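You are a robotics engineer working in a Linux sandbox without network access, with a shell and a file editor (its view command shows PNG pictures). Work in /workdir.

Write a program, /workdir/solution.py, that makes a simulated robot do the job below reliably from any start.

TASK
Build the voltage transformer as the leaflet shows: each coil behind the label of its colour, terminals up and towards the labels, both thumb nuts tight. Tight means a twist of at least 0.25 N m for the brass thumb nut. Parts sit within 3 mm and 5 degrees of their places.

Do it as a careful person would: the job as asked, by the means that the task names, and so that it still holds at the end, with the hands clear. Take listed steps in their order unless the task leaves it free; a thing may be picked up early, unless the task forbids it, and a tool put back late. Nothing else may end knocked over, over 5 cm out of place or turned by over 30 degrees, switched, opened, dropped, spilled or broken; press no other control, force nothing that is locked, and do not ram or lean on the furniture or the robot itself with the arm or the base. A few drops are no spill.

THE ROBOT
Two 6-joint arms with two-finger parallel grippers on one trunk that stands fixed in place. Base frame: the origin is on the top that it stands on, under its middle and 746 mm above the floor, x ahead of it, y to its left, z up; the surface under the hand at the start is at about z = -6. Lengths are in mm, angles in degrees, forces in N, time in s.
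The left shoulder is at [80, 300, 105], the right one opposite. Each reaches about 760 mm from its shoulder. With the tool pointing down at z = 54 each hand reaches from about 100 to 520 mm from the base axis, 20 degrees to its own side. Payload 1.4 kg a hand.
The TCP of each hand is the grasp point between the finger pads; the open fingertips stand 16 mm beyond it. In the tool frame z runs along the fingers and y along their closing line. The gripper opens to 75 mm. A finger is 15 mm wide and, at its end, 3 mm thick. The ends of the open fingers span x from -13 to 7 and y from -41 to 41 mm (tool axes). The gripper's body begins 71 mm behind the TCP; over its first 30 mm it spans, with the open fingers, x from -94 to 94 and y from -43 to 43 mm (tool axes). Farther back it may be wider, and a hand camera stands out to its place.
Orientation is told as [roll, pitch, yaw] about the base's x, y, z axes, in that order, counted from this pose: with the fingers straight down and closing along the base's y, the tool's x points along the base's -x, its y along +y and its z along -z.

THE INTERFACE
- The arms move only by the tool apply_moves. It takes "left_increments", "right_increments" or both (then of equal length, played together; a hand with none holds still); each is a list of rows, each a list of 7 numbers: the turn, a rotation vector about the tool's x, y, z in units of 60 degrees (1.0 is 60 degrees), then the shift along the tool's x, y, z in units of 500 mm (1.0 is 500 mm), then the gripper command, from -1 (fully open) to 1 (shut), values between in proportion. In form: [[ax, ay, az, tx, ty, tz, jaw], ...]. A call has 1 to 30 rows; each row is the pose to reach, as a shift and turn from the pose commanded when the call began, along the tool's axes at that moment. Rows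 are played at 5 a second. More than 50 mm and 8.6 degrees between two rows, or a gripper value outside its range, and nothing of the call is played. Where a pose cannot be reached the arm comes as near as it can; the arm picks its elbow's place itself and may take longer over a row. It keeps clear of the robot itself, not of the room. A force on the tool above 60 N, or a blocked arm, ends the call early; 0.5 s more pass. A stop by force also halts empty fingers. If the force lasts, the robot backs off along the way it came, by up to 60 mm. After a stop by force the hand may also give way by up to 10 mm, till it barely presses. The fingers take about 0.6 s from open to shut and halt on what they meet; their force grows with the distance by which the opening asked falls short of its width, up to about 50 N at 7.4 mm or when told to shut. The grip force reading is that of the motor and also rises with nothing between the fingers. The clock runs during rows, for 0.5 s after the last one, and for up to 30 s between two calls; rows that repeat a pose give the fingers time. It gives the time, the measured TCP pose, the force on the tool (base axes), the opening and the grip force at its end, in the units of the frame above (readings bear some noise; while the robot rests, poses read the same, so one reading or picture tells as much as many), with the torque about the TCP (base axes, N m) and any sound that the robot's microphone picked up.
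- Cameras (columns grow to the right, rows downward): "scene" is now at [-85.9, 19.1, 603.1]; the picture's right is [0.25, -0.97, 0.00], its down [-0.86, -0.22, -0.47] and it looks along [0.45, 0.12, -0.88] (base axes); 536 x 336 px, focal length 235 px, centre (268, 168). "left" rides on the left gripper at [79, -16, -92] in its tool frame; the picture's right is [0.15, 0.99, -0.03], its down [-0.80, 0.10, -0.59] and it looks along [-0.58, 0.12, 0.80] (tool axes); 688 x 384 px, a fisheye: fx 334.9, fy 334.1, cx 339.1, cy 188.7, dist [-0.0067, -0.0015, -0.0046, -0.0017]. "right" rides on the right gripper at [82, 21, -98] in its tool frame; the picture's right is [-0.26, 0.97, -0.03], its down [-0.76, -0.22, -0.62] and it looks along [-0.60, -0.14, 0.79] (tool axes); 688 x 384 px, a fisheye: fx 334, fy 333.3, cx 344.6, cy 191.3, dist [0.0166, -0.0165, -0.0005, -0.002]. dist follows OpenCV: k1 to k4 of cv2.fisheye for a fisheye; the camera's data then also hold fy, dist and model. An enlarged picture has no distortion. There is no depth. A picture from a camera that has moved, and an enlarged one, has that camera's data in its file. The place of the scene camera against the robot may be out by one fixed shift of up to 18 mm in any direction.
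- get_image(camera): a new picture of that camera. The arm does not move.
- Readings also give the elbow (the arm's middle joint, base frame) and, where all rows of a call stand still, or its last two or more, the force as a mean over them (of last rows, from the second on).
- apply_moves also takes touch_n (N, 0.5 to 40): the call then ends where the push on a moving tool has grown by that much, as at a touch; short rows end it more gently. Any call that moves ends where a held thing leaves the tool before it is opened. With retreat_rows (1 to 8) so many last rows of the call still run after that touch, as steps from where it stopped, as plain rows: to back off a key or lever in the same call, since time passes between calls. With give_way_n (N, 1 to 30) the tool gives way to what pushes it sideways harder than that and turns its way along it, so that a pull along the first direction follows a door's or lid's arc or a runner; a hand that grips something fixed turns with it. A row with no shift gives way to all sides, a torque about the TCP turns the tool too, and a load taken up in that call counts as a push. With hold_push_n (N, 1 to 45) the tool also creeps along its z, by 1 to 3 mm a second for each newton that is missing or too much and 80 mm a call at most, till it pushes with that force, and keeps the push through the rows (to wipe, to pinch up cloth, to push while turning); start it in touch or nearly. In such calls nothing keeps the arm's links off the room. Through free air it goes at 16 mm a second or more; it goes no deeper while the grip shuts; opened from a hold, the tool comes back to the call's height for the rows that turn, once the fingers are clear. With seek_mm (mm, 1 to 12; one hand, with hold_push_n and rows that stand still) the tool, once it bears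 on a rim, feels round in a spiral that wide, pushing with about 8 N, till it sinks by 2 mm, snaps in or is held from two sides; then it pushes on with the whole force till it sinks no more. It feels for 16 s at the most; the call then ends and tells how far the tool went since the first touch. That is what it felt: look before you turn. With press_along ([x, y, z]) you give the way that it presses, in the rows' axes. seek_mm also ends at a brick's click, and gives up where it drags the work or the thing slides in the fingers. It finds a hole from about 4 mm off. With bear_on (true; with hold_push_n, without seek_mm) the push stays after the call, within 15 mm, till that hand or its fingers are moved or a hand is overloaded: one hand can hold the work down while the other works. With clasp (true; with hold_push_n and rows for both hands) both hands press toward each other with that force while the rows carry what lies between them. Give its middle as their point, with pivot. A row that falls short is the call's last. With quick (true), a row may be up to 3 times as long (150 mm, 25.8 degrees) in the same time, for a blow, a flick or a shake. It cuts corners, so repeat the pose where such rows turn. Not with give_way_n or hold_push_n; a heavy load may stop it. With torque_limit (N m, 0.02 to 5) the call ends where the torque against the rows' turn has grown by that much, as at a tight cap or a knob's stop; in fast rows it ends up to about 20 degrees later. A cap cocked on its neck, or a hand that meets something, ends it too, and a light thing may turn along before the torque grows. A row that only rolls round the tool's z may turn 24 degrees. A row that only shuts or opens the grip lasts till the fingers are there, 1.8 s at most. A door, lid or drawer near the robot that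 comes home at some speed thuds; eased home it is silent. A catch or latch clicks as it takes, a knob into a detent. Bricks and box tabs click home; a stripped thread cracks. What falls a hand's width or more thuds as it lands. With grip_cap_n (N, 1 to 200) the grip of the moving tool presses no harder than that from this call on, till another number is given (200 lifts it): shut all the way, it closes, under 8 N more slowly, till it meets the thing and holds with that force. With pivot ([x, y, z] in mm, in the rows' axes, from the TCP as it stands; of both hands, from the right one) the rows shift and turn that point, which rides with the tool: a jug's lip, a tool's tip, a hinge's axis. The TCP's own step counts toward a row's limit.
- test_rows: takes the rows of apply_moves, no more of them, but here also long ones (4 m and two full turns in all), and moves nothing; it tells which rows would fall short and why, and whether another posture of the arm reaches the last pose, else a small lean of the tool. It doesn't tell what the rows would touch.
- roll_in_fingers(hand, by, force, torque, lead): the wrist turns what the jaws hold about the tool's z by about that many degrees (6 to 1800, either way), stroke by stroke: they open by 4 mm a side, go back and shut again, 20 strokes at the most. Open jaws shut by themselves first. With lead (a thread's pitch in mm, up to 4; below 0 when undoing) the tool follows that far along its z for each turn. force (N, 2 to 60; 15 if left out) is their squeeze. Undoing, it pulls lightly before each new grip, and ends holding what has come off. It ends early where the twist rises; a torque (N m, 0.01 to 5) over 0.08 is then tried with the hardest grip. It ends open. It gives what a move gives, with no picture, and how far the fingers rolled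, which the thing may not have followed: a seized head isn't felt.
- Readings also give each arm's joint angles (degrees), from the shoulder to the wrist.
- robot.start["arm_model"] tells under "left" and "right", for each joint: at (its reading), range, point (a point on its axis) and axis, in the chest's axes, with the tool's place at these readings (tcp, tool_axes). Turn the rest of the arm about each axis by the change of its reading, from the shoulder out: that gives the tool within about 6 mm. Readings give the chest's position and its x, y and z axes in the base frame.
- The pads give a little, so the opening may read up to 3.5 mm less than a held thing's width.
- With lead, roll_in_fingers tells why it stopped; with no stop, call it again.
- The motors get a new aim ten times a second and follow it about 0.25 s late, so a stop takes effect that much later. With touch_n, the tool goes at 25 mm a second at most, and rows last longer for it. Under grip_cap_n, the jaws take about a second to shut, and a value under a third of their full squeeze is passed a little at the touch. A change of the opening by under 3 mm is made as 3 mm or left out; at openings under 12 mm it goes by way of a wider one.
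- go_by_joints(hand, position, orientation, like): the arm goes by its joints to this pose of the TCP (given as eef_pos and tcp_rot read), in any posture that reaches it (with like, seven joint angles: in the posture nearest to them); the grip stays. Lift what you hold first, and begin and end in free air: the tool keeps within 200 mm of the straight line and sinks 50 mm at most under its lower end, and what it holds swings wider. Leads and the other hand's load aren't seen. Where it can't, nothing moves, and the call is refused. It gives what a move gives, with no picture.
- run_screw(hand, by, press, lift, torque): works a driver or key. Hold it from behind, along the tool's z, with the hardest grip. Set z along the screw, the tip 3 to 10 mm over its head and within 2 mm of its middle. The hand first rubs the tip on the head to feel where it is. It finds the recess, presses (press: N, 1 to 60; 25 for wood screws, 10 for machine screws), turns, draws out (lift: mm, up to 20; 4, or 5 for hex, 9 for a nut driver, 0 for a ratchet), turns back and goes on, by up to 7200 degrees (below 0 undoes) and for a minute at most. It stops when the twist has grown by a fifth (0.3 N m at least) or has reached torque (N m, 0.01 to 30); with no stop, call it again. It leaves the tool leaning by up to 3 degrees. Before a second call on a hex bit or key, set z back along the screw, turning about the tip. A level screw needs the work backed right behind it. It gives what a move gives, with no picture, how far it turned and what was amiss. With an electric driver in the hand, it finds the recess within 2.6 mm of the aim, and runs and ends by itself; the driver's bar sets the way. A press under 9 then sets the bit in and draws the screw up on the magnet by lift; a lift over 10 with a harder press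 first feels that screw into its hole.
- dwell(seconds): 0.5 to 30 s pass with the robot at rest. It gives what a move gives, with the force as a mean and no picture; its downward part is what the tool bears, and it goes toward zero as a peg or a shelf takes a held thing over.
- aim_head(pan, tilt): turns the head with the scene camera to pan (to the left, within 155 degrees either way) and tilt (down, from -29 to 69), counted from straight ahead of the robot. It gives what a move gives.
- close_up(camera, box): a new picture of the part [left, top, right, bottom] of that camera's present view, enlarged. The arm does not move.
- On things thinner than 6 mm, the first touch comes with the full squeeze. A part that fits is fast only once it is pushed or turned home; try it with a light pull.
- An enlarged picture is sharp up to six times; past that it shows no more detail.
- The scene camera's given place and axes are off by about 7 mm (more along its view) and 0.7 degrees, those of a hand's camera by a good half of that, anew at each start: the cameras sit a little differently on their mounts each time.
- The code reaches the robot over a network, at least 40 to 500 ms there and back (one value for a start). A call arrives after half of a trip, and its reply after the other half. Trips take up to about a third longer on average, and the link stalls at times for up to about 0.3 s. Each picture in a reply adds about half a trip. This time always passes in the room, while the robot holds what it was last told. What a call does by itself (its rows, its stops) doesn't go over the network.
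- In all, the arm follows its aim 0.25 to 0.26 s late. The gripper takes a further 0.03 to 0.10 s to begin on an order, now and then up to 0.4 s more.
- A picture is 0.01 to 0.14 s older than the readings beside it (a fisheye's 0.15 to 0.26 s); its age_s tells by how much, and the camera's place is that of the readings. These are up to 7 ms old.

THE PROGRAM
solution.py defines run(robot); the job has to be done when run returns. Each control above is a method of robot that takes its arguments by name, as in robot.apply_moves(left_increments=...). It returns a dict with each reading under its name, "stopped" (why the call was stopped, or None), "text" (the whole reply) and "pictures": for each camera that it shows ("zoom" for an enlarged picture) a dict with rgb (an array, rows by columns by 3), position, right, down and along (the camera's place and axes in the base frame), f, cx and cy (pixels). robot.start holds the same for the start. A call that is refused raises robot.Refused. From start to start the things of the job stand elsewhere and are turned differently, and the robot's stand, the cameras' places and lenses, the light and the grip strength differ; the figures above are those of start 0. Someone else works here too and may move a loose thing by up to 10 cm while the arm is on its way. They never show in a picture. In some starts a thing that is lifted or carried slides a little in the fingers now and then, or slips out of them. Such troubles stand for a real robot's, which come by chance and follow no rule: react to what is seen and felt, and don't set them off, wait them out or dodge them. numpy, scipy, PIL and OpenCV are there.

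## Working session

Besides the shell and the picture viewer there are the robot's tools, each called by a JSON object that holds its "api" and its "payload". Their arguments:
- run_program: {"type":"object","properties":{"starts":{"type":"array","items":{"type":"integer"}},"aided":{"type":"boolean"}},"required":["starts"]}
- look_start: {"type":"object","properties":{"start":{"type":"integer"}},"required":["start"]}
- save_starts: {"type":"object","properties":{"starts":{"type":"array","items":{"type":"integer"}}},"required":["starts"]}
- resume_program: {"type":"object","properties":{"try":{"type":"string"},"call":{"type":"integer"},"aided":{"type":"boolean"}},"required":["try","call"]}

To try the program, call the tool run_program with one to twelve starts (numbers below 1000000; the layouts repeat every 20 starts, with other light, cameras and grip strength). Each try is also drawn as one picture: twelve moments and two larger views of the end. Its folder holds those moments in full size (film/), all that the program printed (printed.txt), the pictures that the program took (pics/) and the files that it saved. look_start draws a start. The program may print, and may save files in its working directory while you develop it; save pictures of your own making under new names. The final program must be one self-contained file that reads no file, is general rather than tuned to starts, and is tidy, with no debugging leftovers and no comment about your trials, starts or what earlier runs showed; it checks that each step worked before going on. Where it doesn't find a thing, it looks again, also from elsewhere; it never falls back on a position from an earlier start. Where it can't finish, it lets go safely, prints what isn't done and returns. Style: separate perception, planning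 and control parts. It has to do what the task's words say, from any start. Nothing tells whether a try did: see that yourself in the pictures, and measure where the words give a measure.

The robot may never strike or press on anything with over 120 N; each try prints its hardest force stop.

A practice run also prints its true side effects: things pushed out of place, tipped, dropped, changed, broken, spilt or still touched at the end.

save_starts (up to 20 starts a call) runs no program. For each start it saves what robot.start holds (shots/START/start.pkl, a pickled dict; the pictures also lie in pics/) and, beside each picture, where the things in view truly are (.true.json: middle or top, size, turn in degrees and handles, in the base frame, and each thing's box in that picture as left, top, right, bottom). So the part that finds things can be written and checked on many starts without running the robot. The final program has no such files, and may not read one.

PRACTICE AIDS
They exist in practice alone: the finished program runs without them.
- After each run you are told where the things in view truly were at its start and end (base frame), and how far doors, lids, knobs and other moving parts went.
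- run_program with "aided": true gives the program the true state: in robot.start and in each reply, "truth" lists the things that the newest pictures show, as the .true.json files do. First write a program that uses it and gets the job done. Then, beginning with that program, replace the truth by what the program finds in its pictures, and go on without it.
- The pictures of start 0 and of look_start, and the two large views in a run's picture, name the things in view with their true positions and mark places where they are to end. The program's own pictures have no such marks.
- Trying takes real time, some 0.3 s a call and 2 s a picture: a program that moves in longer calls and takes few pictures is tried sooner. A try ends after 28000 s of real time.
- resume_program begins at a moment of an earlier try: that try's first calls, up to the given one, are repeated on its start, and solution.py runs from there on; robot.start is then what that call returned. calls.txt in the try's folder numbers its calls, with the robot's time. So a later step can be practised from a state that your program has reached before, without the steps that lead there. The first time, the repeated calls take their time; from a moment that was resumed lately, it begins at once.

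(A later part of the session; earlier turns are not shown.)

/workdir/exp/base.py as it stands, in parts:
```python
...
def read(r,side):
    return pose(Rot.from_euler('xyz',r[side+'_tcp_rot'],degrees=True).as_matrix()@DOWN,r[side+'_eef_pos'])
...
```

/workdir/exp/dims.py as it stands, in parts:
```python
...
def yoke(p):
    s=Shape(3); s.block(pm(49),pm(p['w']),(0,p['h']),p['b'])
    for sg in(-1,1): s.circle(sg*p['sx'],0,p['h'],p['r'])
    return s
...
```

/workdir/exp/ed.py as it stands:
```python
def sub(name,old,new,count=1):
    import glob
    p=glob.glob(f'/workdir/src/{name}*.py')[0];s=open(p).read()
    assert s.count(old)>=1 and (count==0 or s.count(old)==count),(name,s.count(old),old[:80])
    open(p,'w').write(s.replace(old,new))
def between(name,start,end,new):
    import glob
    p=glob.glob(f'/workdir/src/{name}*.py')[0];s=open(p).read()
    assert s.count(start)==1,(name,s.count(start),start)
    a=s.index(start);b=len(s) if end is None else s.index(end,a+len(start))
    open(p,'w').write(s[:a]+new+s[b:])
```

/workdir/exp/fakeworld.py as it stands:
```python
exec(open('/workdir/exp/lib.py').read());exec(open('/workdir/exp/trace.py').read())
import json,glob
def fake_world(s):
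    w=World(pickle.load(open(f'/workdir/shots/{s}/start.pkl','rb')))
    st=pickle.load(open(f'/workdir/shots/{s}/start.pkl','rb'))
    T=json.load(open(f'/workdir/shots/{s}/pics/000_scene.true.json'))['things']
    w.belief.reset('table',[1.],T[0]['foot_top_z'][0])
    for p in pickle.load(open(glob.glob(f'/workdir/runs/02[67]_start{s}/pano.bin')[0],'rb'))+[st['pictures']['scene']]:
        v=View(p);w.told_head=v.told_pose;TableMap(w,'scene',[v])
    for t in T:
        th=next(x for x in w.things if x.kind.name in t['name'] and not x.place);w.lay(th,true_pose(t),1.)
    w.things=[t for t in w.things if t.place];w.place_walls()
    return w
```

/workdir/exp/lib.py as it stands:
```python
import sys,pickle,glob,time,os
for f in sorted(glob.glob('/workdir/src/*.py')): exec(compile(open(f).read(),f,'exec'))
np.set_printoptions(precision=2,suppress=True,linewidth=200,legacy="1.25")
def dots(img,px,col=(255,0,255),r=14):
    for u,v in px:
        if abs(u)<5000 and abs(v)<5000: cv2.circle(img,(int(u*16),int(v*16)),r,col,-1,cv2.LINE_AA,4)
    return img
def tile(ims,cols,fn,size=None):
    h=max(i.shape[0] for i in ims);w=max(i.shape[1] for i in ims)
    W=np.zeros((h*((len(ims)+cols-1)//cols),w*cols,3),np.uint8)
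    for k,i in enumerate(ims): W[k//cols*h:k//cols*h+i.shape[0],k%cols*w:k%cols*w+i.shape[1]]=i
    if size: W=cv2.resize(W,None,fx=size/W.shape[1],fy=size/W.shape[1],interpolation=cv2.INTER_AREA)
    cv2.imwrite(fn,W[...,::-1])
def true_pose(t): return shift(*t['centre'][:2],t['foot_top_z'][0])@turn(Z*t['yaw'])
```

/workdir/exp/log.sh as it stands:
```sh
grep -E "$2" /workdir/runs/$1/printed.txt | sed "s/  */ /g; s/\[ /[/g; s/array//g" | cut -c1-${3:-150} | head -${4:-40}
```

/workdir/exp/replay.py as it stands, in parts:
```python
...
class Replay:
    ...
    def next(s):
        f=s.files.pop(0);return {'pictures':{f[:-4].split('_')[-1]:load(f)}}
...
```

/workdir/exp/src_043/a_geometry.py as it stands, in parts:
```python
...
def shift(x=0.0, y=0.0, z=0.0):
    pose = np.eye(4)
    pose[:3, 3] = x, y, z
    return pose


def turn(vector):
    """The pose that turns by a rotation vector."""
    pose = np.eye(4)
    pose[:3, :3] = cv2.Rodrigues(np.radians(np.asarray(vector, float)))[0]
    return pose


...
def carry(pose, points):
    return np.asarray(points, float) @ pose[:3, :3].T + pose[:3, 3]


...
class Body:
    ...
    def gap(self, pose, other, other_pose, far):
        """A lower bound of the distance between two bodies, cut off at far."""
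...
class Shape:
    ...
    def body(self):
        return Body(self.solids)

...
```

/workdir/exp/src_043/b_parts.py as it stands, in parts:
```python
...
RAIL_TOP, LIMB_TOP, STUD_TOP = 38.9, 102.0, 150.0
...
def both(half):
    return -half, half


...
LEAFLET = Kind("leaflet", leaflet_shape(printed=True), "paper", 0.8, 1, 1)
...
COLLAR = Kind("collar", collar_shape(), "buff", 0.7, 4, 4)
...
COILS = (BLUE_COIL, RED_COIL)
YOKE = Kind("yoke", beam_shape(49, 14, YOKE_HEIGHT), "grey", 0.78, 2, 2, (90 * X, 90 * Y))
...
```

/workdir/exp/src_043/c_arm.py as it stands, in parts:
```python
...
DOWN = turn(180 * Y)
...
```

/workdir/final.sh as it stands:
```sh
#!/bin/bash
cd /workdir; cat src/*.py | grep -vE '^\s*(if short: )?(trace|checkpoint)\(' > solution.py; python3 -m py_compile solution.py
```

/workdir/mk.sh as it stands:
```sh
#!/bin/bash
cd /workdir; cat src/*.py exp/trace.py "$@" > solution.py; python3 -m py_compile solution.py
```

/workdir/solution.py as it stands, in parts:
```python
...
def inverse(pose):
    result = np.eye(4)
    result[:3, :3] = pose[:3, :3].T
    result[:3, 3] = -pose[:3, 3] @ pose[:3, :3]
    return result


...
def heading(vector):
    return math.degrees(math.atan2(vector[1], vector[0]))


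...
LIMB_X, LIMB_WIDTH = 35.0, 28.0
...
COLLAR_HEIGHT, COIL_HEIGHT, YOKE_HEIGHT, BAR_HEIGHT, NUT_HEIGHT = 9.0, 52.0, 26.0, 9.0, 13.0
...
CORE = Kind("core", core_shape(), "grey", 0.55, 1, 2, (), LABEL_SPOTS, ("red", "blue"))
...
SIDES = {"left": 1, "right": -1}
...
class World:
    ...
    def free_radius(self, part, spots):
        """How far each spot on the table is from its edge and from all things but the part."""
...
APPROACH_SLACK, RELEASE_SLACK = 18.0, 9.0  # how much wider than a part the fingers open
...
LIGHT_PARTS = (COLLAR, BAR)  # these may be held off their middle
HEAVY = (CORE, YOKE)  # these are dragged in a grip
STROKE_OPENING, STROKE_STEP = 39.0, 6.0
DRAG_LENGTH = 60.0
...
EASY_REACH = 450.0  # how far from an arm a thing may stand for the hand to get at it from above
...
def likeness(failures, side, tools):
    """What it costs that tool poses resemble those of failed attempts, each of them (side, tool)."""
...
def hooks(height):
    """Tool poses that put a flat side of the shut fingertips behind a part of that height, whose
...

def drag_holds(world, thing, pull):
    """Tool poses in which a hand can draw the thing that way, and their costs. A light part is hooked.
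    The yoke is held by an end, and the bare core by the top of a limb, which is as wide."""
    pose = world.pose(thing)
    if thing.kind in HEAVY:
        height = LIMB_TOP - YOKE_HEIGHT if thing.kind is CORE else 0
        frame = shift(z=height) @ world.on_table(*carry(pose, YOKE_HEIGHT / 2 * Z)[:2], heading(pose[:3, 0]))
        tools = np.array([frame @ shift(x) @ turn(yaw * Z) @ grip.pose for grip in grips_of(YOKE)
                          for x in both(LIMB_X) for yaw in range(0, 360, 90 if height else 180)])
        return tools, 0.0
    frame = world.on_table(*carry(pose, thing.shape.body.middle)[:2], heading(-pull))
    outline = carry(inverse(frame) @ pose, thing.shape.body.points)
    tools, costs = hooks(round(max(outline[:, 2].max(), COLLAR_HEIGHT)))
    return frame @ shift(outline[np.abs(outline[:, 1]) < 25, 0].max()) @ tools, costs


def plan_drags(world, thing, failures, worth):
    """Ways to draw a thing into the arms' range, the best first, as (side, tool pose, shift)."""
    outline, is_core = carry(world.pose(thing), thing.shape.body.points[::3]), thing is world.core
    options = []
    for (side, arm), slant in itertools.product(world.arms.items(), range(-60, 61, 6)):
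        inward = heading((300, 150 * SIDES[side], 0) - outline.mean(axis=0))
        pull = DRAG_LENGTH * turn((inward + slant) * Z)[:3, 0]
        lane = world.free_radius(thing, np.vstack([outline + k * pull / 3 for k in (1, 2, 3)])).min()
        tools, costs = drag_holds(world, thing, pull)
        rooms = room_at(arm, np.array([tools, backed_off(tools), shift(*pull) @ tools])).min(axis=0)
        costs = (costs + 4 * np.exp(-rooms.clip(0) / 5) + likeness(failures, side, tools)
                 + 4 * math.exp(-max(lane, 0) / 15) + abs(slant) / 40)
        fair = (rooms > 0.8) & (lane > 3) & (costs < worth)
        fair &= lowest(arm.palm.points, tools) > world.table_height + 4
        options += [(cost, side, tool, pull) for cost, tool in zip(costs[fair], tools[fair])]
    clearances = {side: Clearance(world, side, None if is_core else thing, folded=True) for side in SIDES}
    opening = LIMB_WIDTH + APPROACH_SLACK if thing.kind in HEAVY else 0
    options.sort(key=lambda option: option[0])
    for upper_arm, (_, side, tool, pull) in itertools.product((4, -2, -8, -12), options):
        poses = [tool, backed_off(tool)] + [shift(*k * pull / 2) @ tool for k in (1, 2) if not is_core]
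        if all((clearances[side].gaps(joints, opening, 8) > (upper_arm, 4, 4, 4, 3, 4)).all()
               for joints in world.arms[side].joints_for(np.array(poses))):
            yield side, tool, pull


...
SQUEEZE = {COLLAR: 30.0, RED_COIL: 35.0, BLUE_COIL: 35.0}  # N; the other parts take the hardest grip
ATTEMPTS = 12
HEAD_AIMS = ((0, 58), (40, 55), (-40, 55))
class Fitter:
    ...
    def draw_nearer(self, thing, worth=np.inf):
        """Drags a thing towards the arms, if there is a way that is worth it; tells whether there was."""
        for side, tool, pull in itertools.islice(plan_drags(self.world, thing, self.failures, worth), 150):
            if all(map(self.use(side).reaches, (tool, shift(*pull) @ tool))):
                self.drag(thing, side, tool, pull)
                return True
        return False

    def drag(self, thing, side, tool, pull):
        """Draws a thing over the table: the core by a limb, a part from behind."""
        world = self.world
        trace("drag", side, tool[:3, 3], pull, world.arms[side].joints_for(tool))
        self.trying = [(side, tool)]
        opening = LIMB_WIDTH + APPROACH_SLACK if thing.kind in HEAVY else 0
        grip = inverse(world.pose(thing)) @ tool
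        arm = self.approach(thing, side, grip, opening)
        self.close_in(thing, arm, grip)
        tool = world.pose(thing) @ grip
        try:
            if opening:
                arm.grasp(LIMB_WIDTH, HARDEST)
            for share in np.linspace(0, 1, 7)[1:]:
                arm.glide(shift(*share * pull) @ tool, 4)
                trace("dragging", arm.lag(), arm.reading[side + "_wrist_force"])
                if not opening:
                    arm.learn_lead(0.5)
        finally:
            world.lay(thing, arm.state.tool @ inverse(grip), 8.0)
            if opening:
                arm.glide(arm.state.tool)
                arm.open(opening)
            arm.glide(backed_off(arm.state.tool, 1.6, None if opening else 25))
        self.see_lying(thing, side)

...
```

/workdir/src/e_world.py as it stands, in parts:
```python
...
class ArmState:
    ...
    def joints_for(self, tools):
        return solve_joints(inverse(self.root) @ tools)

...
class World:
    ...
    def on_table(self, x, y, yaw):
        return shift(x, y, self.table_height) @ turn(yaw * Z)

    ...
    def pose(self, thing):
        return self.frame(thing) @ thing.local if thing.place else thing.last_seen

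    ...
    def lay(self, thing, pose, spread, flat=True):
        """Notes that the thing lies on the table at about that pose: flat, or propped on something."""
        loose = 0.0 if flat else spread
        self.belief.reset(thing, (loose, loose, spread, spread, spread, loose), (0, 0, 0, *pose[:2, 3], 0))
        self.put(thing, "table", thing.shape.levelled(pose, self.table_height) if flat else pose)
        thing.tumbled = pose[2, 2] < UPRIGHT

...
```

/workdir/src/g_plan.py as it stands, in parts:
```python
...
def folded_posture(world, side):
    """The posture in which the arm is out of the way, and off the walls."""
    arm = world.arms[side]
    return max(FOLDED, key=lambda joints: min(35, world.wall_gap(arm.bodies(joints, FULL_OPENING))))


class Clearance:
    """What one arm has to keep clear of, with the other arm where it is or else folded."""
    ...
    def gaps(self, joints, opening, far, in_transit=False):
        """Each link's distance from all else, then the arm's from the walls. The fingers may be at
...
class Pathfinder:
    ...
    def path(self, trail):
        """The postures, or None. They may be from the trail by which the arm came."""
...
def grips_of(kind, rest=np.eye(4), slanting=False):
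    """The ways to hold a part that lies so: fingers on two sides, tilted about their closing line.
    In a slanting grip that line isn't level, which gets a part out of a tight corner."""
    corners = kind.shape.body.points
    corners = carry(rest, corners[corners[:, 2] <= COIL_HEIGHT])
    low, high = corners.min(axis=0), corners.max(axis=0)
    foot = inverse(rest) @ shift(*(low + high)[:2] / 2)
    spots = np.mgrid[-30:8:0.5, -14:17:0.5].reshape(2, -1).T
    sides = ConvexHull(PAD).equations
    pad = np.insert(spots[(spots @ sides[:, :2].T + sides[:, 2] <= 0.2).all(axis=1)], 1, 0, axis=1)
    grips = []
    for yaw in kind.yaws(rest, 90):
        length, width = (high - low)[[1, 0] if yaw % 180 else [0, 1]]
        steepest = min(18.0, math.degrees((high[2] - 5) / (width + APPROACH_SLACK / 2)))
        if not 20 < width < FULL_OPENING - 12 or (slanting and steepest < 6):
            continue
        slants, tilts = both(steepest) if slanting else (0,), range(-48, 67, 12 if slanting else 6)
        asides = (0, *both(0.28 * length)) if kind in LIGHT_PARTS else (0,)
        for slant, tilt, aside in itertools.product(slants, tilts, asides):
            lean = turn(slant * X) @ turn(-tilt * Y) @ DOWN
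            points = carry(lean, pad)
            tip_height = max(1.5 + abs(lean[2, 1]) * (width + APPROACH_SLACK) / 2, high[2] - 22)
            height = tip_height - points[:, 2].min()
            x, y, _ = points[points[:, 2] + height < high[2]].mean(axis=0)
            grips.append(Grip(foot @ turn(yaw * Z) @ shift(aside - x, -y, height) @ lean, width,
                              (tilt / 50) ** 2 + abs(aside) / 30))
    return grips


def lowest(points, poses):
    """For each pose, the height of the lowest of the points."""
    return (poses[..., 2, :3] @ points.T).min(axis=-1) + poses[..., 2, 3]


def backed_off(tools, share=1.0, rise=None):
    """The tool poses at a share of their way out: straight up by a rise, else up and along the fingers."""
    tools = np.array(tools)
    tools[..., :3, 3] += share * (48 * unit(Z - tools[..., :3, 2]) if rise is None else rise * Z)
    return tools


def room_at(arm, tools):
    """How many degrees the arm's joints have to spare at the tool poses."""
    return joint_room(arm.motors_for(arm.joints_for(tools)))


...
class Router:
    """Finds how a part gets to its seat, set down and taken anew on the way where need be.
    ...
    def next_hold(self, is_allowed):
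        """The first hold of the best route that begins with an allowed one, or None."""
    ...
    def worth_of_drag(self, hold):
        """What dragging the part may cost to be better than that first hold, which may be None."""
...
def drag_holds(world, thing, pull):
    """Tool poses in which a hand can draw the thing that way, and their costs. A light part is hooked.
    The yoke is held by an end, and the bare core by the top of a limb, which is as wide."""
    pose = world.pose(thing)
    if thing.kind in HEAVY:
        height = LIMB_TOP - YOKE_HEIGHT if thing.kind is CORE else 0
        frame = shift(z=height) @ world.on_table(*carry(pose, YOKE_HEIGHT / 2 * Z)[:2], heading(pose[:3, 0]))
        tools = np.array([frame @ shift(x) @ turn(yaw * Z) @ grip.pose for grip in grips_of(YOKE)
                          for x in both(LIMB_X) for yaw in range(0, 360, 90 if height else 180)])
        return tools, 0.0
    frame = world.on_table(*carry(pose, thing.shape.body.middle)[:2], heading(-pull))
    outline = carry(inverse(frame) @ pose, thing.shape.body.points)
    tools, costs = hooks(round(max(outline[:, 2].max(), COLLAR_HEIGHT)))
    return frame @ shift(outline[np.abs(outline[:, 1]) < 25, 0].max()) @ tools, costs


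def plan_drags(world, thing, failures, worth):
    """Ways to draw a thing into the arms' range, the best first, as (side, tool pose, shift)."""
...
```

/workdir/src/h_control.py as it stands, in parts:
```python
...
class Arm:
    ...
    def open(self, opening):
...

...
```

```bash
cd /workdir; ls runs | tail -12 | tr '\n' ' '; for s in 13 33 53 6013 5012 32 61 43 66 68 71; do echo "=== $s"; exp/log.sh 046_start$s "Setback|drag |built|Stopped|SLIP" 105 14 | uniq -c; done; grep -c blindness src/g_plan.py
```

```text
045_start8016 046_start13 046_start32 046_start33 046_start43 046_start5012 046_start53 046_start6013 046_start61 046_start66 046_start68 046_start71 === 13
      1 Setback in fitting the yoke: it can't be seen how the yoke sits in the fingers
      1 The transformer is built.
=== 33
      1 295s SLIP red coil [436.02 135.17 147.96]
      1 Setback in fitting the red coil: the red coil slipped out of the fingers
      1 344s SLIP red coil [474.48 160.7 72.85]
      1 Setback in fitting the red coil: the red coil slipped out of the fingers
      1 Setback in fitting the yoke: it can't be seen how the yoke sits in the fingers
      1 The transformer is built.
=== 53
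      1 385s SLIP blue coil [319.97 -397.06 45.86]
      1 Setback in fitting the blue coil: the blue coil slipped out of the fingers
      1 Setback in fitting the blue coil: the fingers missed their hold
      1 Setback in fitting the yoke: it can't be seen how the yoke sits in the fingers
      1 Setback in fitting the yoke: the yoke isn't where it was
      1 The transformer is built.
=== 6013
     12 Setback in fitting the yoke: the yoke has no way to its seat
      1 Stopped: fitting the yoke failed. Not fitted: thumb nut, thumb nut, clamp bar, yoke.
=== 5012
      1 78s drag left [596.55 21.77 88.11] [-55.32 23.22 0. ] [-29.93 35.05 2.02 -101.93 10.85 5.27]
      1 121s drag left [540.3 32.51 89.9 ] [-54.29 25.55 0. ] [-31.71 25.05 12.03 -95.83 10.37 6.33]
      1 Setback in fitting the collar: the core isn't where it was
      1 144s drag right [544.44 30.13 88.47] [-51.17 -31.32 0. ] [25.13 38.84 -5.56 -91.42 38.54 20.18]
      1 189s drag right [538.82 10.73 87.26] [-52.78 -28.54 0. ] [24.95 34.59 2.74 -98.24 31.93 15.42]
      1 Setback in fitting the collar: the core isn't where it was
      1 242s drag right [591.22 -47.45 88.64] [-54.07 -26.01 0. ] [19.15 39.22 -9.89 -84.74 26.56 16.21]
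      1 Setback in fitting the collar: the core isn't where it was
      1 299s drag left [536.62 -10.67 87.19] [-48.73 35. 0. ] [-28.27 28.9 11.63 -104.54 -18.22 -8.17]
      1 341s drag left [506.01 34.96 91.62] [-51.42 30.92 0. ] [-28.17 28.21 -5.05 -63.54 -10.15 -11.08]
      1 385s drag left [476.6 67.69 92.53] [-53.44 27.27 0. ] [-27.35 23.08 -0.68 -57.33 -6.47 -8.55]
      1 426s drag left [442.28 91.59 92.56] [-54.47 25.17 0. ] [-26.93 13.99 11.42 -60.5 -5.16 -6.68]
      1 466s drag right [673.92 -190.87 14.1 ] [-59.62 6.73 0. ] [8.58 56.96 -31.68 -59.44 -8.53 -102.33]
      1 1119s drag right [770. -172.17 16.32] [-59.92 3.02 0. ] [9.3 74.24 -49.04 -83.73 -10.35 -96.33]
=== 32
      1 74s drag left [591.03 23.51 88.54] [-55.3 23.29 0. ] [-29.76 34.83 2.4 -102.01 10.8 5.37]
      1 Setback in fitting the collar: the core isn't where it was
      1 90s drag right [591.59 20.78 88.52] [-53.65 -26.87 0. ] [21.16 51.71 -29.44 -76.31 45.37 26.47]
      1 130s drag right [547.85 -6.09 87.7 ] [-54.08 -25.99 0. ] [20.29 38.76 -6.62 -86.85 45. 25.83]
      1 171s drag left [500.06 -32.98 90.11] [-46.06 38.45 0. ] [-40.39 29.63 0.33 -81.68 15.17 12.02]
      1 208s drag left [457.07 -1.26 91.08] [-45.39 39.24 0. ] [-39.82 20.97 9.01 -76.03 11.93 11.62]
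      1 247s drag left [414.33 33.52 91.89] [-44.87 39.83 0. ] [-38.88 12.68 16.34 -69.45 8.95 10.73]
      1 288s drag right [674.13 -182.05 14.31] [-59.76 5.33 0. ] [9.01 56.68 -31.93 -59.27 -8.05 -101.63]
      1 1594s drag right [769.37 -163.97 16.18] [-59.45 8.08 0. ] [11.07 74.06 -48.73 -82.97 -16.11 -99.85]
      1 1615s drag right [732.3 -156.49 12.84] [-59.99 1.29 0. ] [10.58 64.76 -34.08 -83.16 -9.42 -97.16]
      1 The transformer is built.
=== 61
      1 The transformer is built.
=== 43
      1 Setback in fitting the yoke: the yoke isn't where it was
      1 The transformer is built.
=== 66
      1 1188s SLIP thumb nut [367.01 -289.28 141.69]
      1 Setback in fitting the thumb nut: the thumb nut slipped out of the fingers
      1 1286s SLIP thumb nut [299.23 -186.33 56.11]
      1 Setback in fitting the thumb nut: the thumb nut slipped out of the fingers
      1 The transformer is built.
=== 68
      1 Setback in fitting the collar: the collar isn't where it was
      1 The transformer is built.
=== 71
      1 Setback in fitting the collar: the collar isn't where it was
      1 496s SLIP yoke [280.55 37.96 188.43]
      1 Setback in fitting the yoke: the yoke slipped out of the fingers
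      1 The transformer is built.
2
```

```bash
cd /workdir && grep -E "guard" runs/046_start6013/printed.txt | cut -c1-200 | sort | uniq -c | head -5; ls runs/02[67]_start13/pano.bin; cat > /tmp/yk.py <<'E'
exec(open('/workdir/exp/fakeworld.py').read())
def trace(*a): print(*a) if a[0]=='route' else 0
w=fake_world('13')
for side,a in w.arms.items(): a.motors=folded_posture(w,side)
w.things=[t for t in w.things if t.kind not in (COLLAR,*COILS)]
p=next(p for p in w.things if p.kind is YOKE)
a=w.arms['left']; c=Clearance(w,'left',p,folded=True)
P=w.pose(p)
print(LEAFLET.shape.body.low,LEAFLET.shape.body.high,w.pose(w.leaflet)[:3,3],w.walls)
T=P@shift(-35,0,14)@turn(-48*Y)@DOWN
print([(t.kind.name,round(a.palm.gap(T,t.shape.body,w.pose(t),60))) for t in w.things], lowest(a.palm.points,T)-w.table_height)
for x in (-30,0,30):
  for slant in (0,9,18,27):
    o=[]
    for tilt in range(6,55,6):
        T=max((P@shift(x,0,16)@turn(s*X)@turn(-tilt*Y)@DOWN for s in both(slant)),key=lambda T:room_at(a,np.array([T,backed_off(T)])).min())
        r=room_at(a,np.array([T,backed_off(T)])).min()
        o.append('%d:%d/%d'%(tilt,r,c.gaps(a.joints_for(T),46,30).min()) if r>0 else '-')
    print(x,slant,*o)
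E
OMP_NUM_THREADS=1 python3 /tmp/yk.py | sed 's/  */ /g' | cut -c1-300
```

```text
runs/027_start13/pano.bin
[-210. -96.5 0. ] [210. 96. 262.] [519. -98. -3.] [(array([-0.55, -0.83, 0. ]), 427.0166660299223), (array([ 0.83, -0.55, 0. ]), 667.7042313345434)]
[('leaflet', -10), ('core', 60), ('thumb nut', 60), ('thumb nut', 60), ('clamp bar', 60), ('yoke', 42)] 3.720279803466031
-30 0 - - - - - - 42:5/-17 48:11/-17 54:17/-18
-30 9 - - - - 30:5/-2 36:11/-8 42:17/-14 48:23/-18 54:29/-18
-30 18 - - 18:5/16 24:11/9 30:18/2 36:24/-4 42:30/-10 48:35/-18 54:40/-18
-30 27 6:2/30 12:10/30 18:17/24 24:25/16 30:31/8 36:36/0 42:41/-8 48:46/-16 54:49/-19
0 0 - - - - - - 42:0/5 48:6/5 54:13/-8
0 9 - - - - - 36:5/7 42:12/6 48:18/5 54:24/-7
0 18 - - - 24:4/15 30:11/9 36:18/7 42:23/7 48:29/5 54:34/-5
0 27 - 12:2/30 18:9/30 24:17/22 30:23/13 36:29/7 42:34/7 48:39/5 54:43/-2
30 0 - - - - - - - 48:1/5 54:8/-8
30 9 - - - - - - 42:6/18 48:12/6 54:18/-7
30 18 - - - - 30:4/30 36:10/30 42:16/19 48:22/7 54:27/-5
30 27 - - 18:1/30 24:8/30 30:15/30 36:21/30 42:27/20 48:32/9 54:36/-2
```

```bash
cd /workdir && python3 - <<'E'
import sys; sys.path.insert(0,'exp')
from ed import *
sub('g_','''        slants, tilts = both(steepest) if slanting else (0,), range(-48, 67, 12 if slanting else 6)
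''','''        slants = both(steepest) if slanting else (0,)
''')
sub('g_','itertools.product(slants, tilts, asides)','itertools.product(slants, range(-48, 67, 6), asides)')
between('g_','''        tools = np.array([frame @ shift(x) @ turn(yaw * Z)''','''    frame = world.on_table(*carry(pose, thing''','''        grips = grips_of(YOKE) + ([] if height else grips_of(YOKE, slanting=True))
        tools = np.array([frame @ shift(x) @ turn(yaw * Z) @ grip.pose for grip in grips
                          for x in both(LIMB_X) for yaw in range(0, 360, 90 if height else 180)])
        return tools, 3 * np.abs(tools[:, 2, 1])
''')
E
./mk.sh; cat > /tmp/yk.py <<'E'
exec(open('/workdir/exp/fakeworld.py').read())
def trace(tag,name,cost,n,r=None):
    if tag=='route': o.append('%s%d/%d c%.1f'%(r[0][0][0],r[0][2],r[0][5],r[0][3]))
w=fake_world('13')
for side,a in w.arms.items(): a.motors=folded_posture(w,side)
w.things=[t for t in w.things if t.kind not in (COLLAR,*COILS)]
p=next(p for p in w.things if p.kind is YOKE)
P,L=w.pose(p),w.pose(w.leaflet); rng=np.random.default_rng(int(sys.argv[1])); S=float(sys.argv[2])
for k in range(12):
    d,e=rng.uniform(-S,S,2),rng.normal(0,7,2); o=[]; t=time.time()
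    w.lay(p,shift(*d)@P@turn(rng.normal(0,S/6)*Z),1.);w.lay(w.leaflet,shift(*e)@L,1.)
    for i in range(5):
        R=Router(w,p,shift(0,0,LIMB_TOP),[]);h=R.next_hold(lambda h:True);worth=R.worth_of_drag(h)
        g=worth and next(plan_drags(w,p,[],worth),None)
        if not g: o.append('PICK' if h else 'NONE');break
        o.append('drag s%d %s'%(round(np.degrees(g[1][2,1])),g[2][:2].round()));w.lay(p,shift(*g[2]*.9)@w.pose(p),1.)
    print(d.round(),e.round(),*o,'%.0fs'%(time.time()-t),flush=True)
E
(OMP_NUM_THREADS=1 python3 /tmp/yk.py 1 10 >/tmp/o1 2>&1 & OMP_NUM_THREADS=1 python3 /tmp/yk.py 2 75 > /tmp/o2 2>&1; wait); cat /tmp/o1 /tmp/o2 | sed 's/  */ /g; s/\[ /[/g' | cut -c1-200
```

```text
[0. 9.] [2. -9.] l28/18 c2.5 PICK 0s
[-2. 7.] [4. 3.] l28/18 c2.6 PICK 0s
[5. 1.] [-5. -1.] l28/18 c2.9 PICK 0s
[-1. -7.] [-2. -5.] l28/18 c3.0 PICK 0s
[5. -4.] [9. 7.] l28/18 c2.8 PICK 0s
[4. 1.] [-3. 1.] l28/18 c3.2 PICK 0s
[-8. 2.] [-3. 14.] l23/18 c3.1 PICK 0s
[-9. 1.] [-12. 1.] l23/18 c2.8 PICK 0s
[7. 2.] [-1. -7.] l34/18 c2.7 PICK 0s
[0. 5.] [-4. 4.] l28/18 c3.2 PICK 0s
[6. -6.] [5. -4.] l28/18 c3.7 drag s-18 [-58. -16.] l36/0 c3.8 drag s0 [-58. -16.] l42/0 c0.5 PICK 2s
[7. 7.] [-0. -9.] l34/18 c2.4 PICK 0s
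[-36. -30.] [-3. -17.] l-11/-18 c2.2 PICK 0s
[34. -47.] [5. 2.] NONE 1s
[9. -52.] [-2. -6.] l-11/-18 c5.8 drag s18 [-60. 4.] l11/18 c3.0 PICK 2s
[20. 70.] [-4. 1.] l48/0 c1.2 PICK 0s
[-23. 2.] [2. 3.] l42/0 c0.7 PICK 0s
[64. -4.] [-11. -12.] l45/18 c2.9 PICK 0s
[-45. 58.] [8. 5.] l42/0 c0.5 PICK 0s
[-14. 2.] [6. -8.] l42/0 c1.7 PICK 0s
[59. 17.] [-5. -8.] l45/18 c2.9 PICK 0s
[-24. 3.] [9. -13.] l-36/0 c5.6 drag s-18 [-57. -19.] l42/0 c2.4 PICK 1s
[30. -7.] [1. 9.] drag s-18 [-60. -3.] l23/18 c2.4 PICK 1s
[71. 14.] [2. -2.] l45/18 c3.4 PICK 0s
```

```bash
cd /workdir && for r in 046_start5012 046_start32; do grep -B4 "core isn't where" runs/$r/printed.txt | grep -v "miss \[" | sed "s/  */ /g; s/\[ /[/g; s/array//g" | cut -c1-130; done
```

```text
 [35] follow core left sup 0.66 n 132 col 0.92 d [-0.28 0.12 -0. -1.83 -1.06 1.07]
 [36] follow core left sup 0.63 n 244 col 0.90 d [0.12 -0.44 -1.97 2.2 0.49 -0.01]
Setback in fitting the collar: the core isn't where it was
--
212s dragging [-18.29 2.88 -11.15] [17.9, 8.6, -4.3]
215s dragging [-20.57 3.62 -13.61] [18.0, 6.6, -4.7]
219s dragging [-24.04 4.95 -14.36] [18.9, 5.8, -3.4]
 [53] follow core right sup 0.42 n 274 col 0.49 d [-0.28 0.05 0.39 1.06 12.46 1.39]
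Setback in fitting the collar: the core isn't where it was
--
270s dragging [-20.43 3.43 -6.65] [18.1, 9.5, -6.4]
273s dragging [-21.48 5.16 -9.47] [8.3, 5.8, -6.8]
277s dragging [-23.53 6.39 -11.08] [12.0, 4.7, -6.1]
 [66] follow core right sup 0.38 n 239 col 0.21 d [0. -0.81 2.01 4.55 5.93 4.55]
Setback in fitting the collar: the core isn't where it was
74s drag left [591.03 23.51 88.54] [-55.3 23.29 0. ] [-29.76 34.83 2.4 -102.01 10.8 5.37]
76s travel lag [0.22 -0.98 1.45]
 [35] follow core left sup 0.24 n 127 col 0.51 d [-1. -1.98 -0.31 10.2 -14.47 20.4 ]
Setback in fitting the collar: the core isn't where it was
```

```bash
cd /workdir && python3 - <<'E'
import sys; sys.path.insert(0,'exp')
from ed import *
between('g_','def drag_holds(',None,'''def drag_holds(world, thing, pull):
    """The ways in which a hand can draw the thing along, each as (opening, tool poses, costs). The yoke
    is held by an end, and the bare core by the top of a limb, which is as wide. A hook suits light parts."""
    pose, is_core = world.pose(thing), thing is world.core
    middle = carry(pose, thing.shape.body.middle)[:2]
    if thing.kind in (CORE, YOKE):
        frame = pose @ shift(z=LIMB_TOP - YOKE_HEIGHT) if is_core else world.on_table(*middle, heading(pose[:, 0]))
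        grips = grips_of(YOKE) + ([] if is_core else grips_of(YOKE, slanting=True))
        tools = np.array([frame @ shift(x) @ turn(yaw * Z) @ grip.pose for grip in grips
                          for x in both(LIMB_X) for yaw in range(0, 360, 90 if is_core else 180)])
        yield LIMB_WIDTH + APPROACH_SLACK, tools, 3 * np.abs(tools[:, 2, 1])
    if not is_core:
        frame = world.on_table(*middle, heading(-pull))
        outline = carry(inverse(frame) @ pose, thing.shape.body.points)
        tools, costs = hooks(round(max(outline[:, 2].max(), COLLAR_HEIGHT)))
        far_side = shift(outline[np.abs(outline[:, 1]) < 25, 0].max())
        yield 0.0, frame @ far_side @ tools, costs + (8 if thing.kind is YOKE else 0)


def plan_drags(world, thing, failures, worth):
    """Ways to draw a thing into the arms' range that cost less than that is worth, the best first,
    as (side, opening, tool pose, shift)."""
    outline, is_core = carry(world.pose(thing), thing.shape.body.points[::3]), thing is world.core
    options = []
    for (side, arm), slant in itertools.product(world.arms.items(), range(-60, 61, 6)):
        inward = heading((300, 150 * SIDES[side], 0) - outline.mean(axis=0))
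        pull = DRAG_LENGTH * turn((inward + slant) * Z)[:3, 0]
        lane = world.free_radius(thing, np.vstack([outline + k * pull / 3 for k in (1, 2, 3)])).min()
        for opening, tools, costs in drag_holds(world, thing, pull):
            rooms = room_at(arm, np.array([tools, backed_off(tools), shift(*pull) @ tools])).min(axis=0)
            costs = (costs + 4 * np.exp(-rooms.clip(0) / 5) + likeness(failures, side, tools)
                     + 4 * math.exp(-max(lane, 0) / 15) + abs(slant) / 40)
            fair = (rooms > 0.8) & (lane > 3) & (costs < worth)
            fair &= lowest(arm.palm.points, tools) > world.table_height + 4
            options += [(cost, side, opening, tool, pull) for cost, tool in zip(costs[fair], tools[fair])]
    clearances = {side: Clearance(world, side, None if is_core else thing, folded=True) for side in SIDES}
    options.sort(key=lambda option: option[0])
    for upper_arm, (_, side, opening, tool, pull) in itertools.product((4, -2, -8, -12), options):
        poses = [tool, backed_off(tool)] + [shift(*k * pull / 2) @ tool for k in (1, 2) if not is_core]
        if all((clearances[side].gaps(joints, opening, 8) > (upper_arm, 4, 4, 4, 3, 4)).all()
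               for joints in world.arms[side].joints_for(np.array(poses))):
            yield side, opening, tool, pull
''')
sub('g_','''        frame = pose @ shift(z=LIMB_TOP - YOKE_HEIGHT) if is_core else world.on_table(*middle, heading(pose[:, 0]))
''','''        frame = (pose @ shift(z=LIMB_TOP - YOKE_HEIGHT) if is_core
                 else world.on_table(*middle, heading(pose[:3, 0])))
''')
sub('g_','''HEAVY = (CORE, YOKE)  # these are dragged in a grip
''','')
sub('i_','''        for side, tool, pull in itertools.islice(plan_drags(self.world, thing, self.failures, worth), 150):
''','''        drags = plan_drags(self.world, thing, self.failures, worth)
        for side, opening, tool, pull in itertools.islice(drags, 150):
''')
sub('i_','self.drag(thing, side, tool, pull)','self.drag(thing, side, opening, tool, pull)')
sub('i_','''    def drag(self, thing, side, tool, pull):
        """Draws a thing over the table: the core by a limb, a part from behind."""''','''    def drag(self, thing, side, opening, tool, pull):
        """Draws a thing over the table: in a grip, or with no opening from behind."""''')
sub('i_','''        opening = LIMB_WIDTH + APPROACH_SLACK if thing.kind in HEAVY else 0
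''','')
sub('i_','trace("drag", side, tool','trace("drag", side, opening, tool')
sub('i_','ATTEMPTS = 12','ATTEMPTS = 16')
E
./final.sh && python3 exp/unused.py; awk 'length>108' solution.py; ./mk.sh
sed -i 's/g\[2\]/g[3]/g; s/g\[1\]\[2,1\]/g[2][2,1]/' /tmp/yk.py; sed -i 's/d\[2\]/d[3]/g; s/d\[1\]/d[2]/g' exp/offline_route.py; cp /tmp/yk.py exp/yk.py
(OMP_NUM_THREADS=1 python3 exp/offline_route.py 12 16 >/tmp/o1 2>&1 & OMP_NUM_THREADS=1 python3 /tmp/yk.py 2 75 > /tmp/o2 2>&1; wait); (cat /tmp/o1; head -3 /tmp/o2) | sed 's/  */ /g; s/\[ /[/g' | cut -c1-600
```

```text
unused ['__post_init__', '_', '__init__', '__getitem__']
    is held by an end, and the bare core by the top of a limb, which is as wide. A hook suits light parts."""
12 9s fold left [0. -24.]|HAUL left [-30 35 3 -103 11 5] [-55. 23. 0.]|HAUL left [-31 24 14 -97 11 7] [-55. 23. 0.]|HAUL left [-31 16 16 -79 9 9] [-55. 23. 0.]|HAUL left [-31 11 16 -61 8 11] [-55. 23. 0.]|DRAG right [9 56 -32 -55 -8 -102]|colar 4.0 R24 L30 drop23|colar 2.8 L30 drop12|vl36:91|vl42:61|redil 1.1 R12 L30|bluil 1.0 R12 L24|yokke 3.2 R42 L24|claar 2.2 L42|DRAG right [11 80 -62 -73 -16 -101]|thuut 4.6 R48|st l30 120|thuut 1.8 L30|st l30 144
16 12s colar 2.2 L36 drop18|colar 1.9 L-30 drop12|vl54:96|vl60:92|redil 1.6 L36|bluil 2.4 L-18|yokke 2.0 L24|claar 2.2 R18 L24|thuut 3.4 L24|st l36 144|DRAG left [-3 73 -46 -87 -4 -92]|DRAG left [-8 69 -40 -82 23 -74]|thuut 4.1 L48|st l18 144
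[-36. -30.] [-3. -17.] l-11/-18 c2.2 PICK 0s
[34. -47.] [5. 2.] drag s45 [-56. 22.] l23/18 c2.7 PICK 1s
[9. -52.] [-2. -6.] l-11/-18 c5.8 drag s18 [-60. 4.] l11/18 c3.0 PICK 2s
```

```bash
cd /workdir && python3 - <<'E'
import sys; sys.path.insert(0,'exp')
from ed import *
sub('g_','''as (opening, tool poses, costs). The yoke
    is held by an end, and the bare core by the top of a limb, which is as wide. A hook suits light parts."""''','''as (opening, tool poses, costs).
    The yoke is held by an end, and the bare core by the top of a limb, which is as wide.
    A hook suits the light parts, but may tip the yoke."""''')
E
./final.sh; awk 'length>108' solution.py; ./mk.sh; cp -r src exp/src_047
```

```text
(no output)
```

{"api": "run_program", "payload": {"starts": [6013,73,93,72,136,75], "aided": true}}

```text
start 6013: the program ran to its end; ended at 1278 s after 841 calls; force stops 0; side effects: none; picture: runs/047_start6013/film.png
truly, at the start (base frame, mm): transformer core middle [341.0, 34.0, 72.0], turned -149.0 degrees; pressboard collar middle [276.0, 171.0, 1.0], turned -164.0 degrees; red coil middle [406.0, 237.0, 28.0], turned -120.0 degrees; pressboard collar middle [133.0, 83.0, 1.0], turned -58.0 degrees; blue coil middle [258.0, -107.0, 28.0], turned 19.0 degrees; iron yoke middle [655.0, 255.0, 10.0], turned 45.0 degrees; clamp bar middle [96.0, -100.0, 1.0], turned -50.0 degrees; brass thumb nut middle [208.0, -148.0, 3.0], turned 55.0 degrees; transformer leaflet middle [519.0, -98.0, 129.0], turned -120.0 degrees
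truly, at the end (base frame, mm): transformer core middle [341.0, 34.0, 72.0], turned -149.0 degrees; pressboard collar middle [371.0, 52.0, 40.0], turned -149.0 degrees; red coil middle [371.0, 52.0, 76.0], turned -149.0 degrees; blue coil middle [311.0, 17.0, 76.0], turned -149.0 degrees; iron yoke middle [341.0, 35.0, 112.0], turned -149.0 degrees; clamp bar middle [341.0, 35.0, 129.0], turned -149.0 degrees; brass thumb nut middle [311.0, 17.0, 140.0], turned -152.0 degrees; brass thumb nut middle [371.0, 52.0, 140.0], turned 57.0 degrees; transformer leaflet middle [519.0, -98.0, 129.0], turned -120.0 degrees
                                                                                                                                                                                                                                                                                                                                                                                                                                                                                                                                                                                                                                                                                                                                                                                                                                                                                                                                                                                                                                                                                                                                                                                                                                                                                                                                                                                                                                                                                                                                                                                                                                                                                                                                                                                                                                                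                                                                                                                                                                                                                                                                                                                                                                                                                                                                                                                                                                                                                                                                                                                                                  .

start 73: the program ran to its end; ended at 1448 s after 795 calls; force stops 0; side effects: none; picture: runs/047_start73/film.png
truly, at the start (base frame, mm): transformer core middle [341.0, 34.0, 72.0], turned -149.0 degrees; pressboard collar middle [276.0, 171.0, 1.0], turned -164.0 degrees; red coil middle [406.0, 237.0, 28.0], turned -120.0 degrees; pressboard collar middle [133.0, 83.0, 1.0], turned -58.0 degrees; blue coil middle [258.0, -107.0, 28.0], turned 19.0 degrees; iron yoke middle [655.0, 255.0, 10.0], turned 45.0 degrees; clamp bar middle [96.0, -100.0, 1.0], turned -50.0 degrees; brass thumb nut middle [536.0, 439.0, 3.0], turned -54.0 degrees; brass thumb nut middle [208.0, -148.0, 3.0], turned 55.0 degrees; transformer leaflet middle [519.0, -98.0, 129.0], turned -120.0 degrees
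truly, at the end (base frame, mm): transformer core middle [341.0, 34.0, 72.0], turned -150.0 degrees; pressboard collar middle [371.0, 52.0, 40.0], turned -149.0 degrees; red coil middle [371.0, 52.0, 76.0], turned -150.0 degrees; pressboard collar middle [310.0, 16.0, 40.0], turned -149.0 degrees; blue coil middle [311.0, 17.0, 76.0], turned -149.0 degrees; iron yoke middle [341.0, 34.0, 112.0], turned -149.0 degrees; clamp bar middle [341.0, 34.0, 129.0], turned -150.0 degrees; brass thumb nut middle [310.0, 16.0, 140.0], turned -135.0 degrees; brass thumb nut middle [371.0, 52.0, 140.0], turned 48.0 degrees; transformer leaflet middle [519.0, -98.0, 129.0], turned -120.0 degrees
                                                                                                                                                                                                                                                                                                                                                                                                                                                                                                                                                                                                                                                                                                                                                                                                                                                                                                                                                                                                                                                                                                                                                                                                                                                                                                                                                                                                                                                                                                                                                                                                                                                                                                                                                                           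                                                                                                                                                                                                                                                                                                                                                                                                                                                                                                                                                                                                                                                                                                                                                                                                                       .

start 93: the program ran to its end; ended at 1543 s after 798 calls; force stops 0; side effects: none; picture: runs/047_start93/film.png
truly, at the start (base frame, mm): transformer core middle [341.0, 34.0, 72.0], turned -149.0 degrees; pressboard collar middle [276.0, 171.0, 1.0], turned -164.0 degrees; red coil middle [406.0, 237.0, 28.0], turned -120.0 degrees; pressboard collar middle [133.0, 83.0, 1.0], turned -58.0 degrees; blue coil middle [258.0, -107.0, 28.0], turned 19.0 degrees; iron yoke middle [655.0, 255.0, 10.0], turned 45.0 degrees; clamp bar middle [96.0, -100.0, 1.0], turned -50.0 degrees; brass thumb nut middle [208.0, -148.0, 3.0], turned 55.0 degrees; transformer leaflet middle [519.0, -98.0, 129.0], turned -120.0 degrees
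truly, at the end (base frame, mm): transformer core middle [340.0, 34.0, 72.0], turned -149.0 degrees; pressboard collar middle [371.0, 52.0, 40.0], turned -149.0 degrees; red coil middle [370.0, 51.0, 76.0], turned -149.0 degrees; pressboard collar middle [310.0, 16.0, 40.0], turned -149.0 degrees; blue coil middle [310.0, 16.0, 76.0], turned -149.0 degrees; iron yoke middle [339.0, 34.0, 112.0], turned -149.0 degrees; clamp bar middle [340.0, 34.0, 129.0], turned -149.0 degrees; brass thumb nut middle [310.0, 16.0, 140.0], turned -133.0 degrees; brass thumb nut middle [370.0, 52.0, 140.0], turned 46.0 degrees; transformer leaflet middle [519.0, -98.0, 129.0], turned -120.0 degrees
                                                                                                                                                                                                                                                                                                                                                                                                                                                                                                                                                                                                                                                                                                                                                                                                                                                                                                                                                                                                                                                                                                                                                                                                                                                                                                                                                                                                                                                                                                                                                                                                                                                                                                                                                                           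                                                                                                                                                                                                                                                                                                                                                                                                                                                                                                                                                                                                                                                                                                                                                                                                                       .

start 72: the program ran to its end; ended at 1634 s after 944 calls; force stops 0; side effects: none; picture: runs/047_start72/film.png
truly, at the start (base frame, mm): transformer core middle [627.0, 12.0, 71.0], turned -18.0 degrees; pressboard collar middle [632.0, -183.0, 1.0], turned 112.0 degrees; red coil middle [273.0, -37.0, 27.0], turned -179.0 degrees; pressboard collar middle [147.0, -161.0, 1.0], turned 133.0 degrees; blue coil middle [458.0, -228.0, 27.0], turned 140.0 degrees; iron yoke middle [655.0, -331.0, 9.0], turned 148.0 degrees; clamp bar middle [344.0, -150.0, 1.0], turned 72.0 degrees; brass thumb nut middle [760.0, -167.0, 3.0], turned -92.0 degrees; brass thumb nut middle [91.0, 32.0, 3.0], turned -90.0 degrees; transformer leaflet middle [368.0, -410.0, 129.0], turned 169.0 degrees
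truly, at the end (base frame, mm): transformer core middle [422.0, 99.0, 71.0], turned -20.0 degrees; pressboard collar middle [456.0, 87.0, 40.0], turned -109.0 degrees; red coil middle [390.0, 111.0, 75.0], turned -20.0 degrees; pressboard collar middle [389.0, 110.0, 40.0], turned 160.0 degrees; blue coil middle [456.0, 87.0, 75.0], turned -19.0 degrees; iron yoke middle [422.0, 99.0, 111.0], turned -20.0 degrees; clamp bar middle [422.0, 99.0, 129.0], turned 162.0 degrees; brass thumb nut middle [455.0, 87.0, 140.0], turned -74.0 degrees; brass thumb nut middle [390.0, 111.0, 140.0], turned 20.0 degrees; transformer leaflet middle [368.0, -410.0, 129.0], turned 169.0 degrees
                                                                                                                                                                                                                                                                                                                                                                                                                                                                                                                                                                                                                                                                                                                                                                                                                                                                                                                                                                                                                                                                                                                                                                                                                                                                                                                                                                                                                                                                                                                                                                                                                                                                                                                                                                               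                                                                                                                                                                                                                                                                                                                                                                                                                                                                                                                                                                                                                                                                                                                                                                                                                   .

start 136: the program ran to its end; ended at 524 s after 539 calls; force stops 0; side effects: none; picture: runs/047_start136/film.png
truly, at the start (base frame, mm): transformer core middle [398.0, 171.0, 65.0], turned -77.0 degrees; pressboard collar middle [253.0, 10.0, -5.0], turned 4.0 degrees; red coil middle [604.0, 186.0, 21.0], turned -30.0 degrees; pressboard collar middle [368.0, 3.0, -5.0], turned 111.0 degrees; blue coil middle [189.0, 165.0, 21.0], turned -116.0 degrees; iron yoke middle [-6.0, 158.0, 3.0], turned -30.0 degrees; clamp bar middle [448.0, -28.0, -5.0], turned -127.0 degrees; brass thumb nut middle [37.0, 75.0, -3.0], turned 6.0 degrees; brass thumb nut middle [778.0, 289.0, -3.0], turned 28.0 degrees; transformer leaflet middle [356.0, 406.0, 123.0], turned 13.0 degrees
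truly, at the end (base frame, mm): transformer core middle [398.0, 171.0, 65.0], turned -77.0 degrees; pressboard collar middle [390.0, 205.0, 34.0], turned -77.0 degrees; red coil middle [391.0, 206.0, 69.0], turned -77.0 degrees; pressboard collar middle [406.0, 137.0, 34.0], turned 102.0 degrees; blue coil middle [406.0, 137.0, 69.0], turned -77.0 degrees; iron yoke middle [398.0, 172.0, 105.0], turned -77.0 degrees; clamp bar middle [399.0, 172.0, 123.0], turned -77.0 degrees; brass thumb nut middle [37.0, 75.0, -3.0], turned 6.0 degrees; brass thumb nut middle [778.0, 289.0, -3.0], turned 28.0 degrees; transformer leaflet middle [356.0, 406.0, 123.0], turned 13.0 degrees
                                                                                                                                                                                                                                                                                                                                                                                                                                                                                                                                                                                                                                                                                                                                                                                                                                                                                                                                                                                                                                                                                                                                                                                                                                                                                                                                                                                                                                                                                                                                                                                                                                                                                                                                                                                  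                                                                                                                                                                                                                                                                                                                                                                                                                                                                                                                                                                                                                                                                                                                                                                                                                .

start 75: the simulator could not run this start; take another
```

```bash
cd /workdir && for s in 6013 73 93 72 136; do echo "=== $s"; exp/log.sh 047_start$s "Setback|built|Stopped|SLIP" 125 30 | uniq -c; done; grep -c "seated collar" runs/047_start6013/printed.txt; awk '/seated clamp/,0' runs/047_start136/printed.txt | grep -v "miss \[" | sed "s/  */ /g; s/\[ /[/g; s/array//g" | cut -c1-220 | head -14
```

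```text
=== 6013
      1 454s SLIP yoke [163.59 -27.59 44.31]
      1 Setback in fitting the yoke: the yoke slipped out of the fingers
      1 The transformer is built.
=== 73
      1 Setback in fitting the yoke: it can't be seen how the yoke sits in the fingers
      1 The transformer is built.
=== 93
      1 Setback in fitting the yoke: it can't be seen how the yoke sits in the fingers
      1 The transformer is built.
=== 72
      1 The transformer is built.
=== 136
      1 Setback in fitting the yoke: it can't be seen how the yoke sits in the fingers
     16 Setback in fitting the thumb nut: the thumb nut has no way to its seat
      1 Stopped: fitting the thumb nut failed. Not fitted: thumb nut, thumb nut.
2
528s seated clamp bar core [-0.03 -0.01 0.25 -0.46 0.51 -0.02]
531s travel lag [1.15 0.12 0.18]
532s resync [0.65 0.12 0.48] None
 [275] follow core scene sup 0.80 n 1046 col 0.31 d [-0.21 -0.02 0.02 -0.43 -0.3 0.66]
 [276] follow thumb nut scene sup 0.91 n 110 col 0.88 d [-0.34 0.45 -0. 0.04 0.02 -0.43]
 [277] follow thumb nut scene sup 0.88 n 90 col 0.91 d [0.08 -0.31 -0. 0.05 0.01 0.4 ]
Setback in fitting the thumb nut: the thumb nut has no way to its seat
 [278] follow core scene sup 0.80 n 1046 col 0.31 d [-0.2 -0.02 0.01 -0.32 -0.23 0.65]
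 [279] follow thumb nut scene sup 0.92 n 110 col 0.88 d [-0.35 0.46 -0. 0.05 0.01 -0.41]
 [280] follow thumb nut scene sup 0.88 n 90 col 0.91 d [0.08 -0.31 -0. 0.04 0. 0.39]
Setback in fitting the thumb nut: the thumb nut has no way to its seat
 [281] follow core scene sup 0.80 n 1046 col 0.31 d [-0.19 -0.01 0.02 -0.28 -0.2 0.64]
 [282] follow thumb nut scene sup 0.93 n 110 col 0.88 d [-0.33 0.47 0. 0.08 0.02 -0.39]
 [283] follow thumb nut scene sup 0.88 n 90 col 0.91 d [0.08 -0.3 -0. 0.03 0. 0.38]
```

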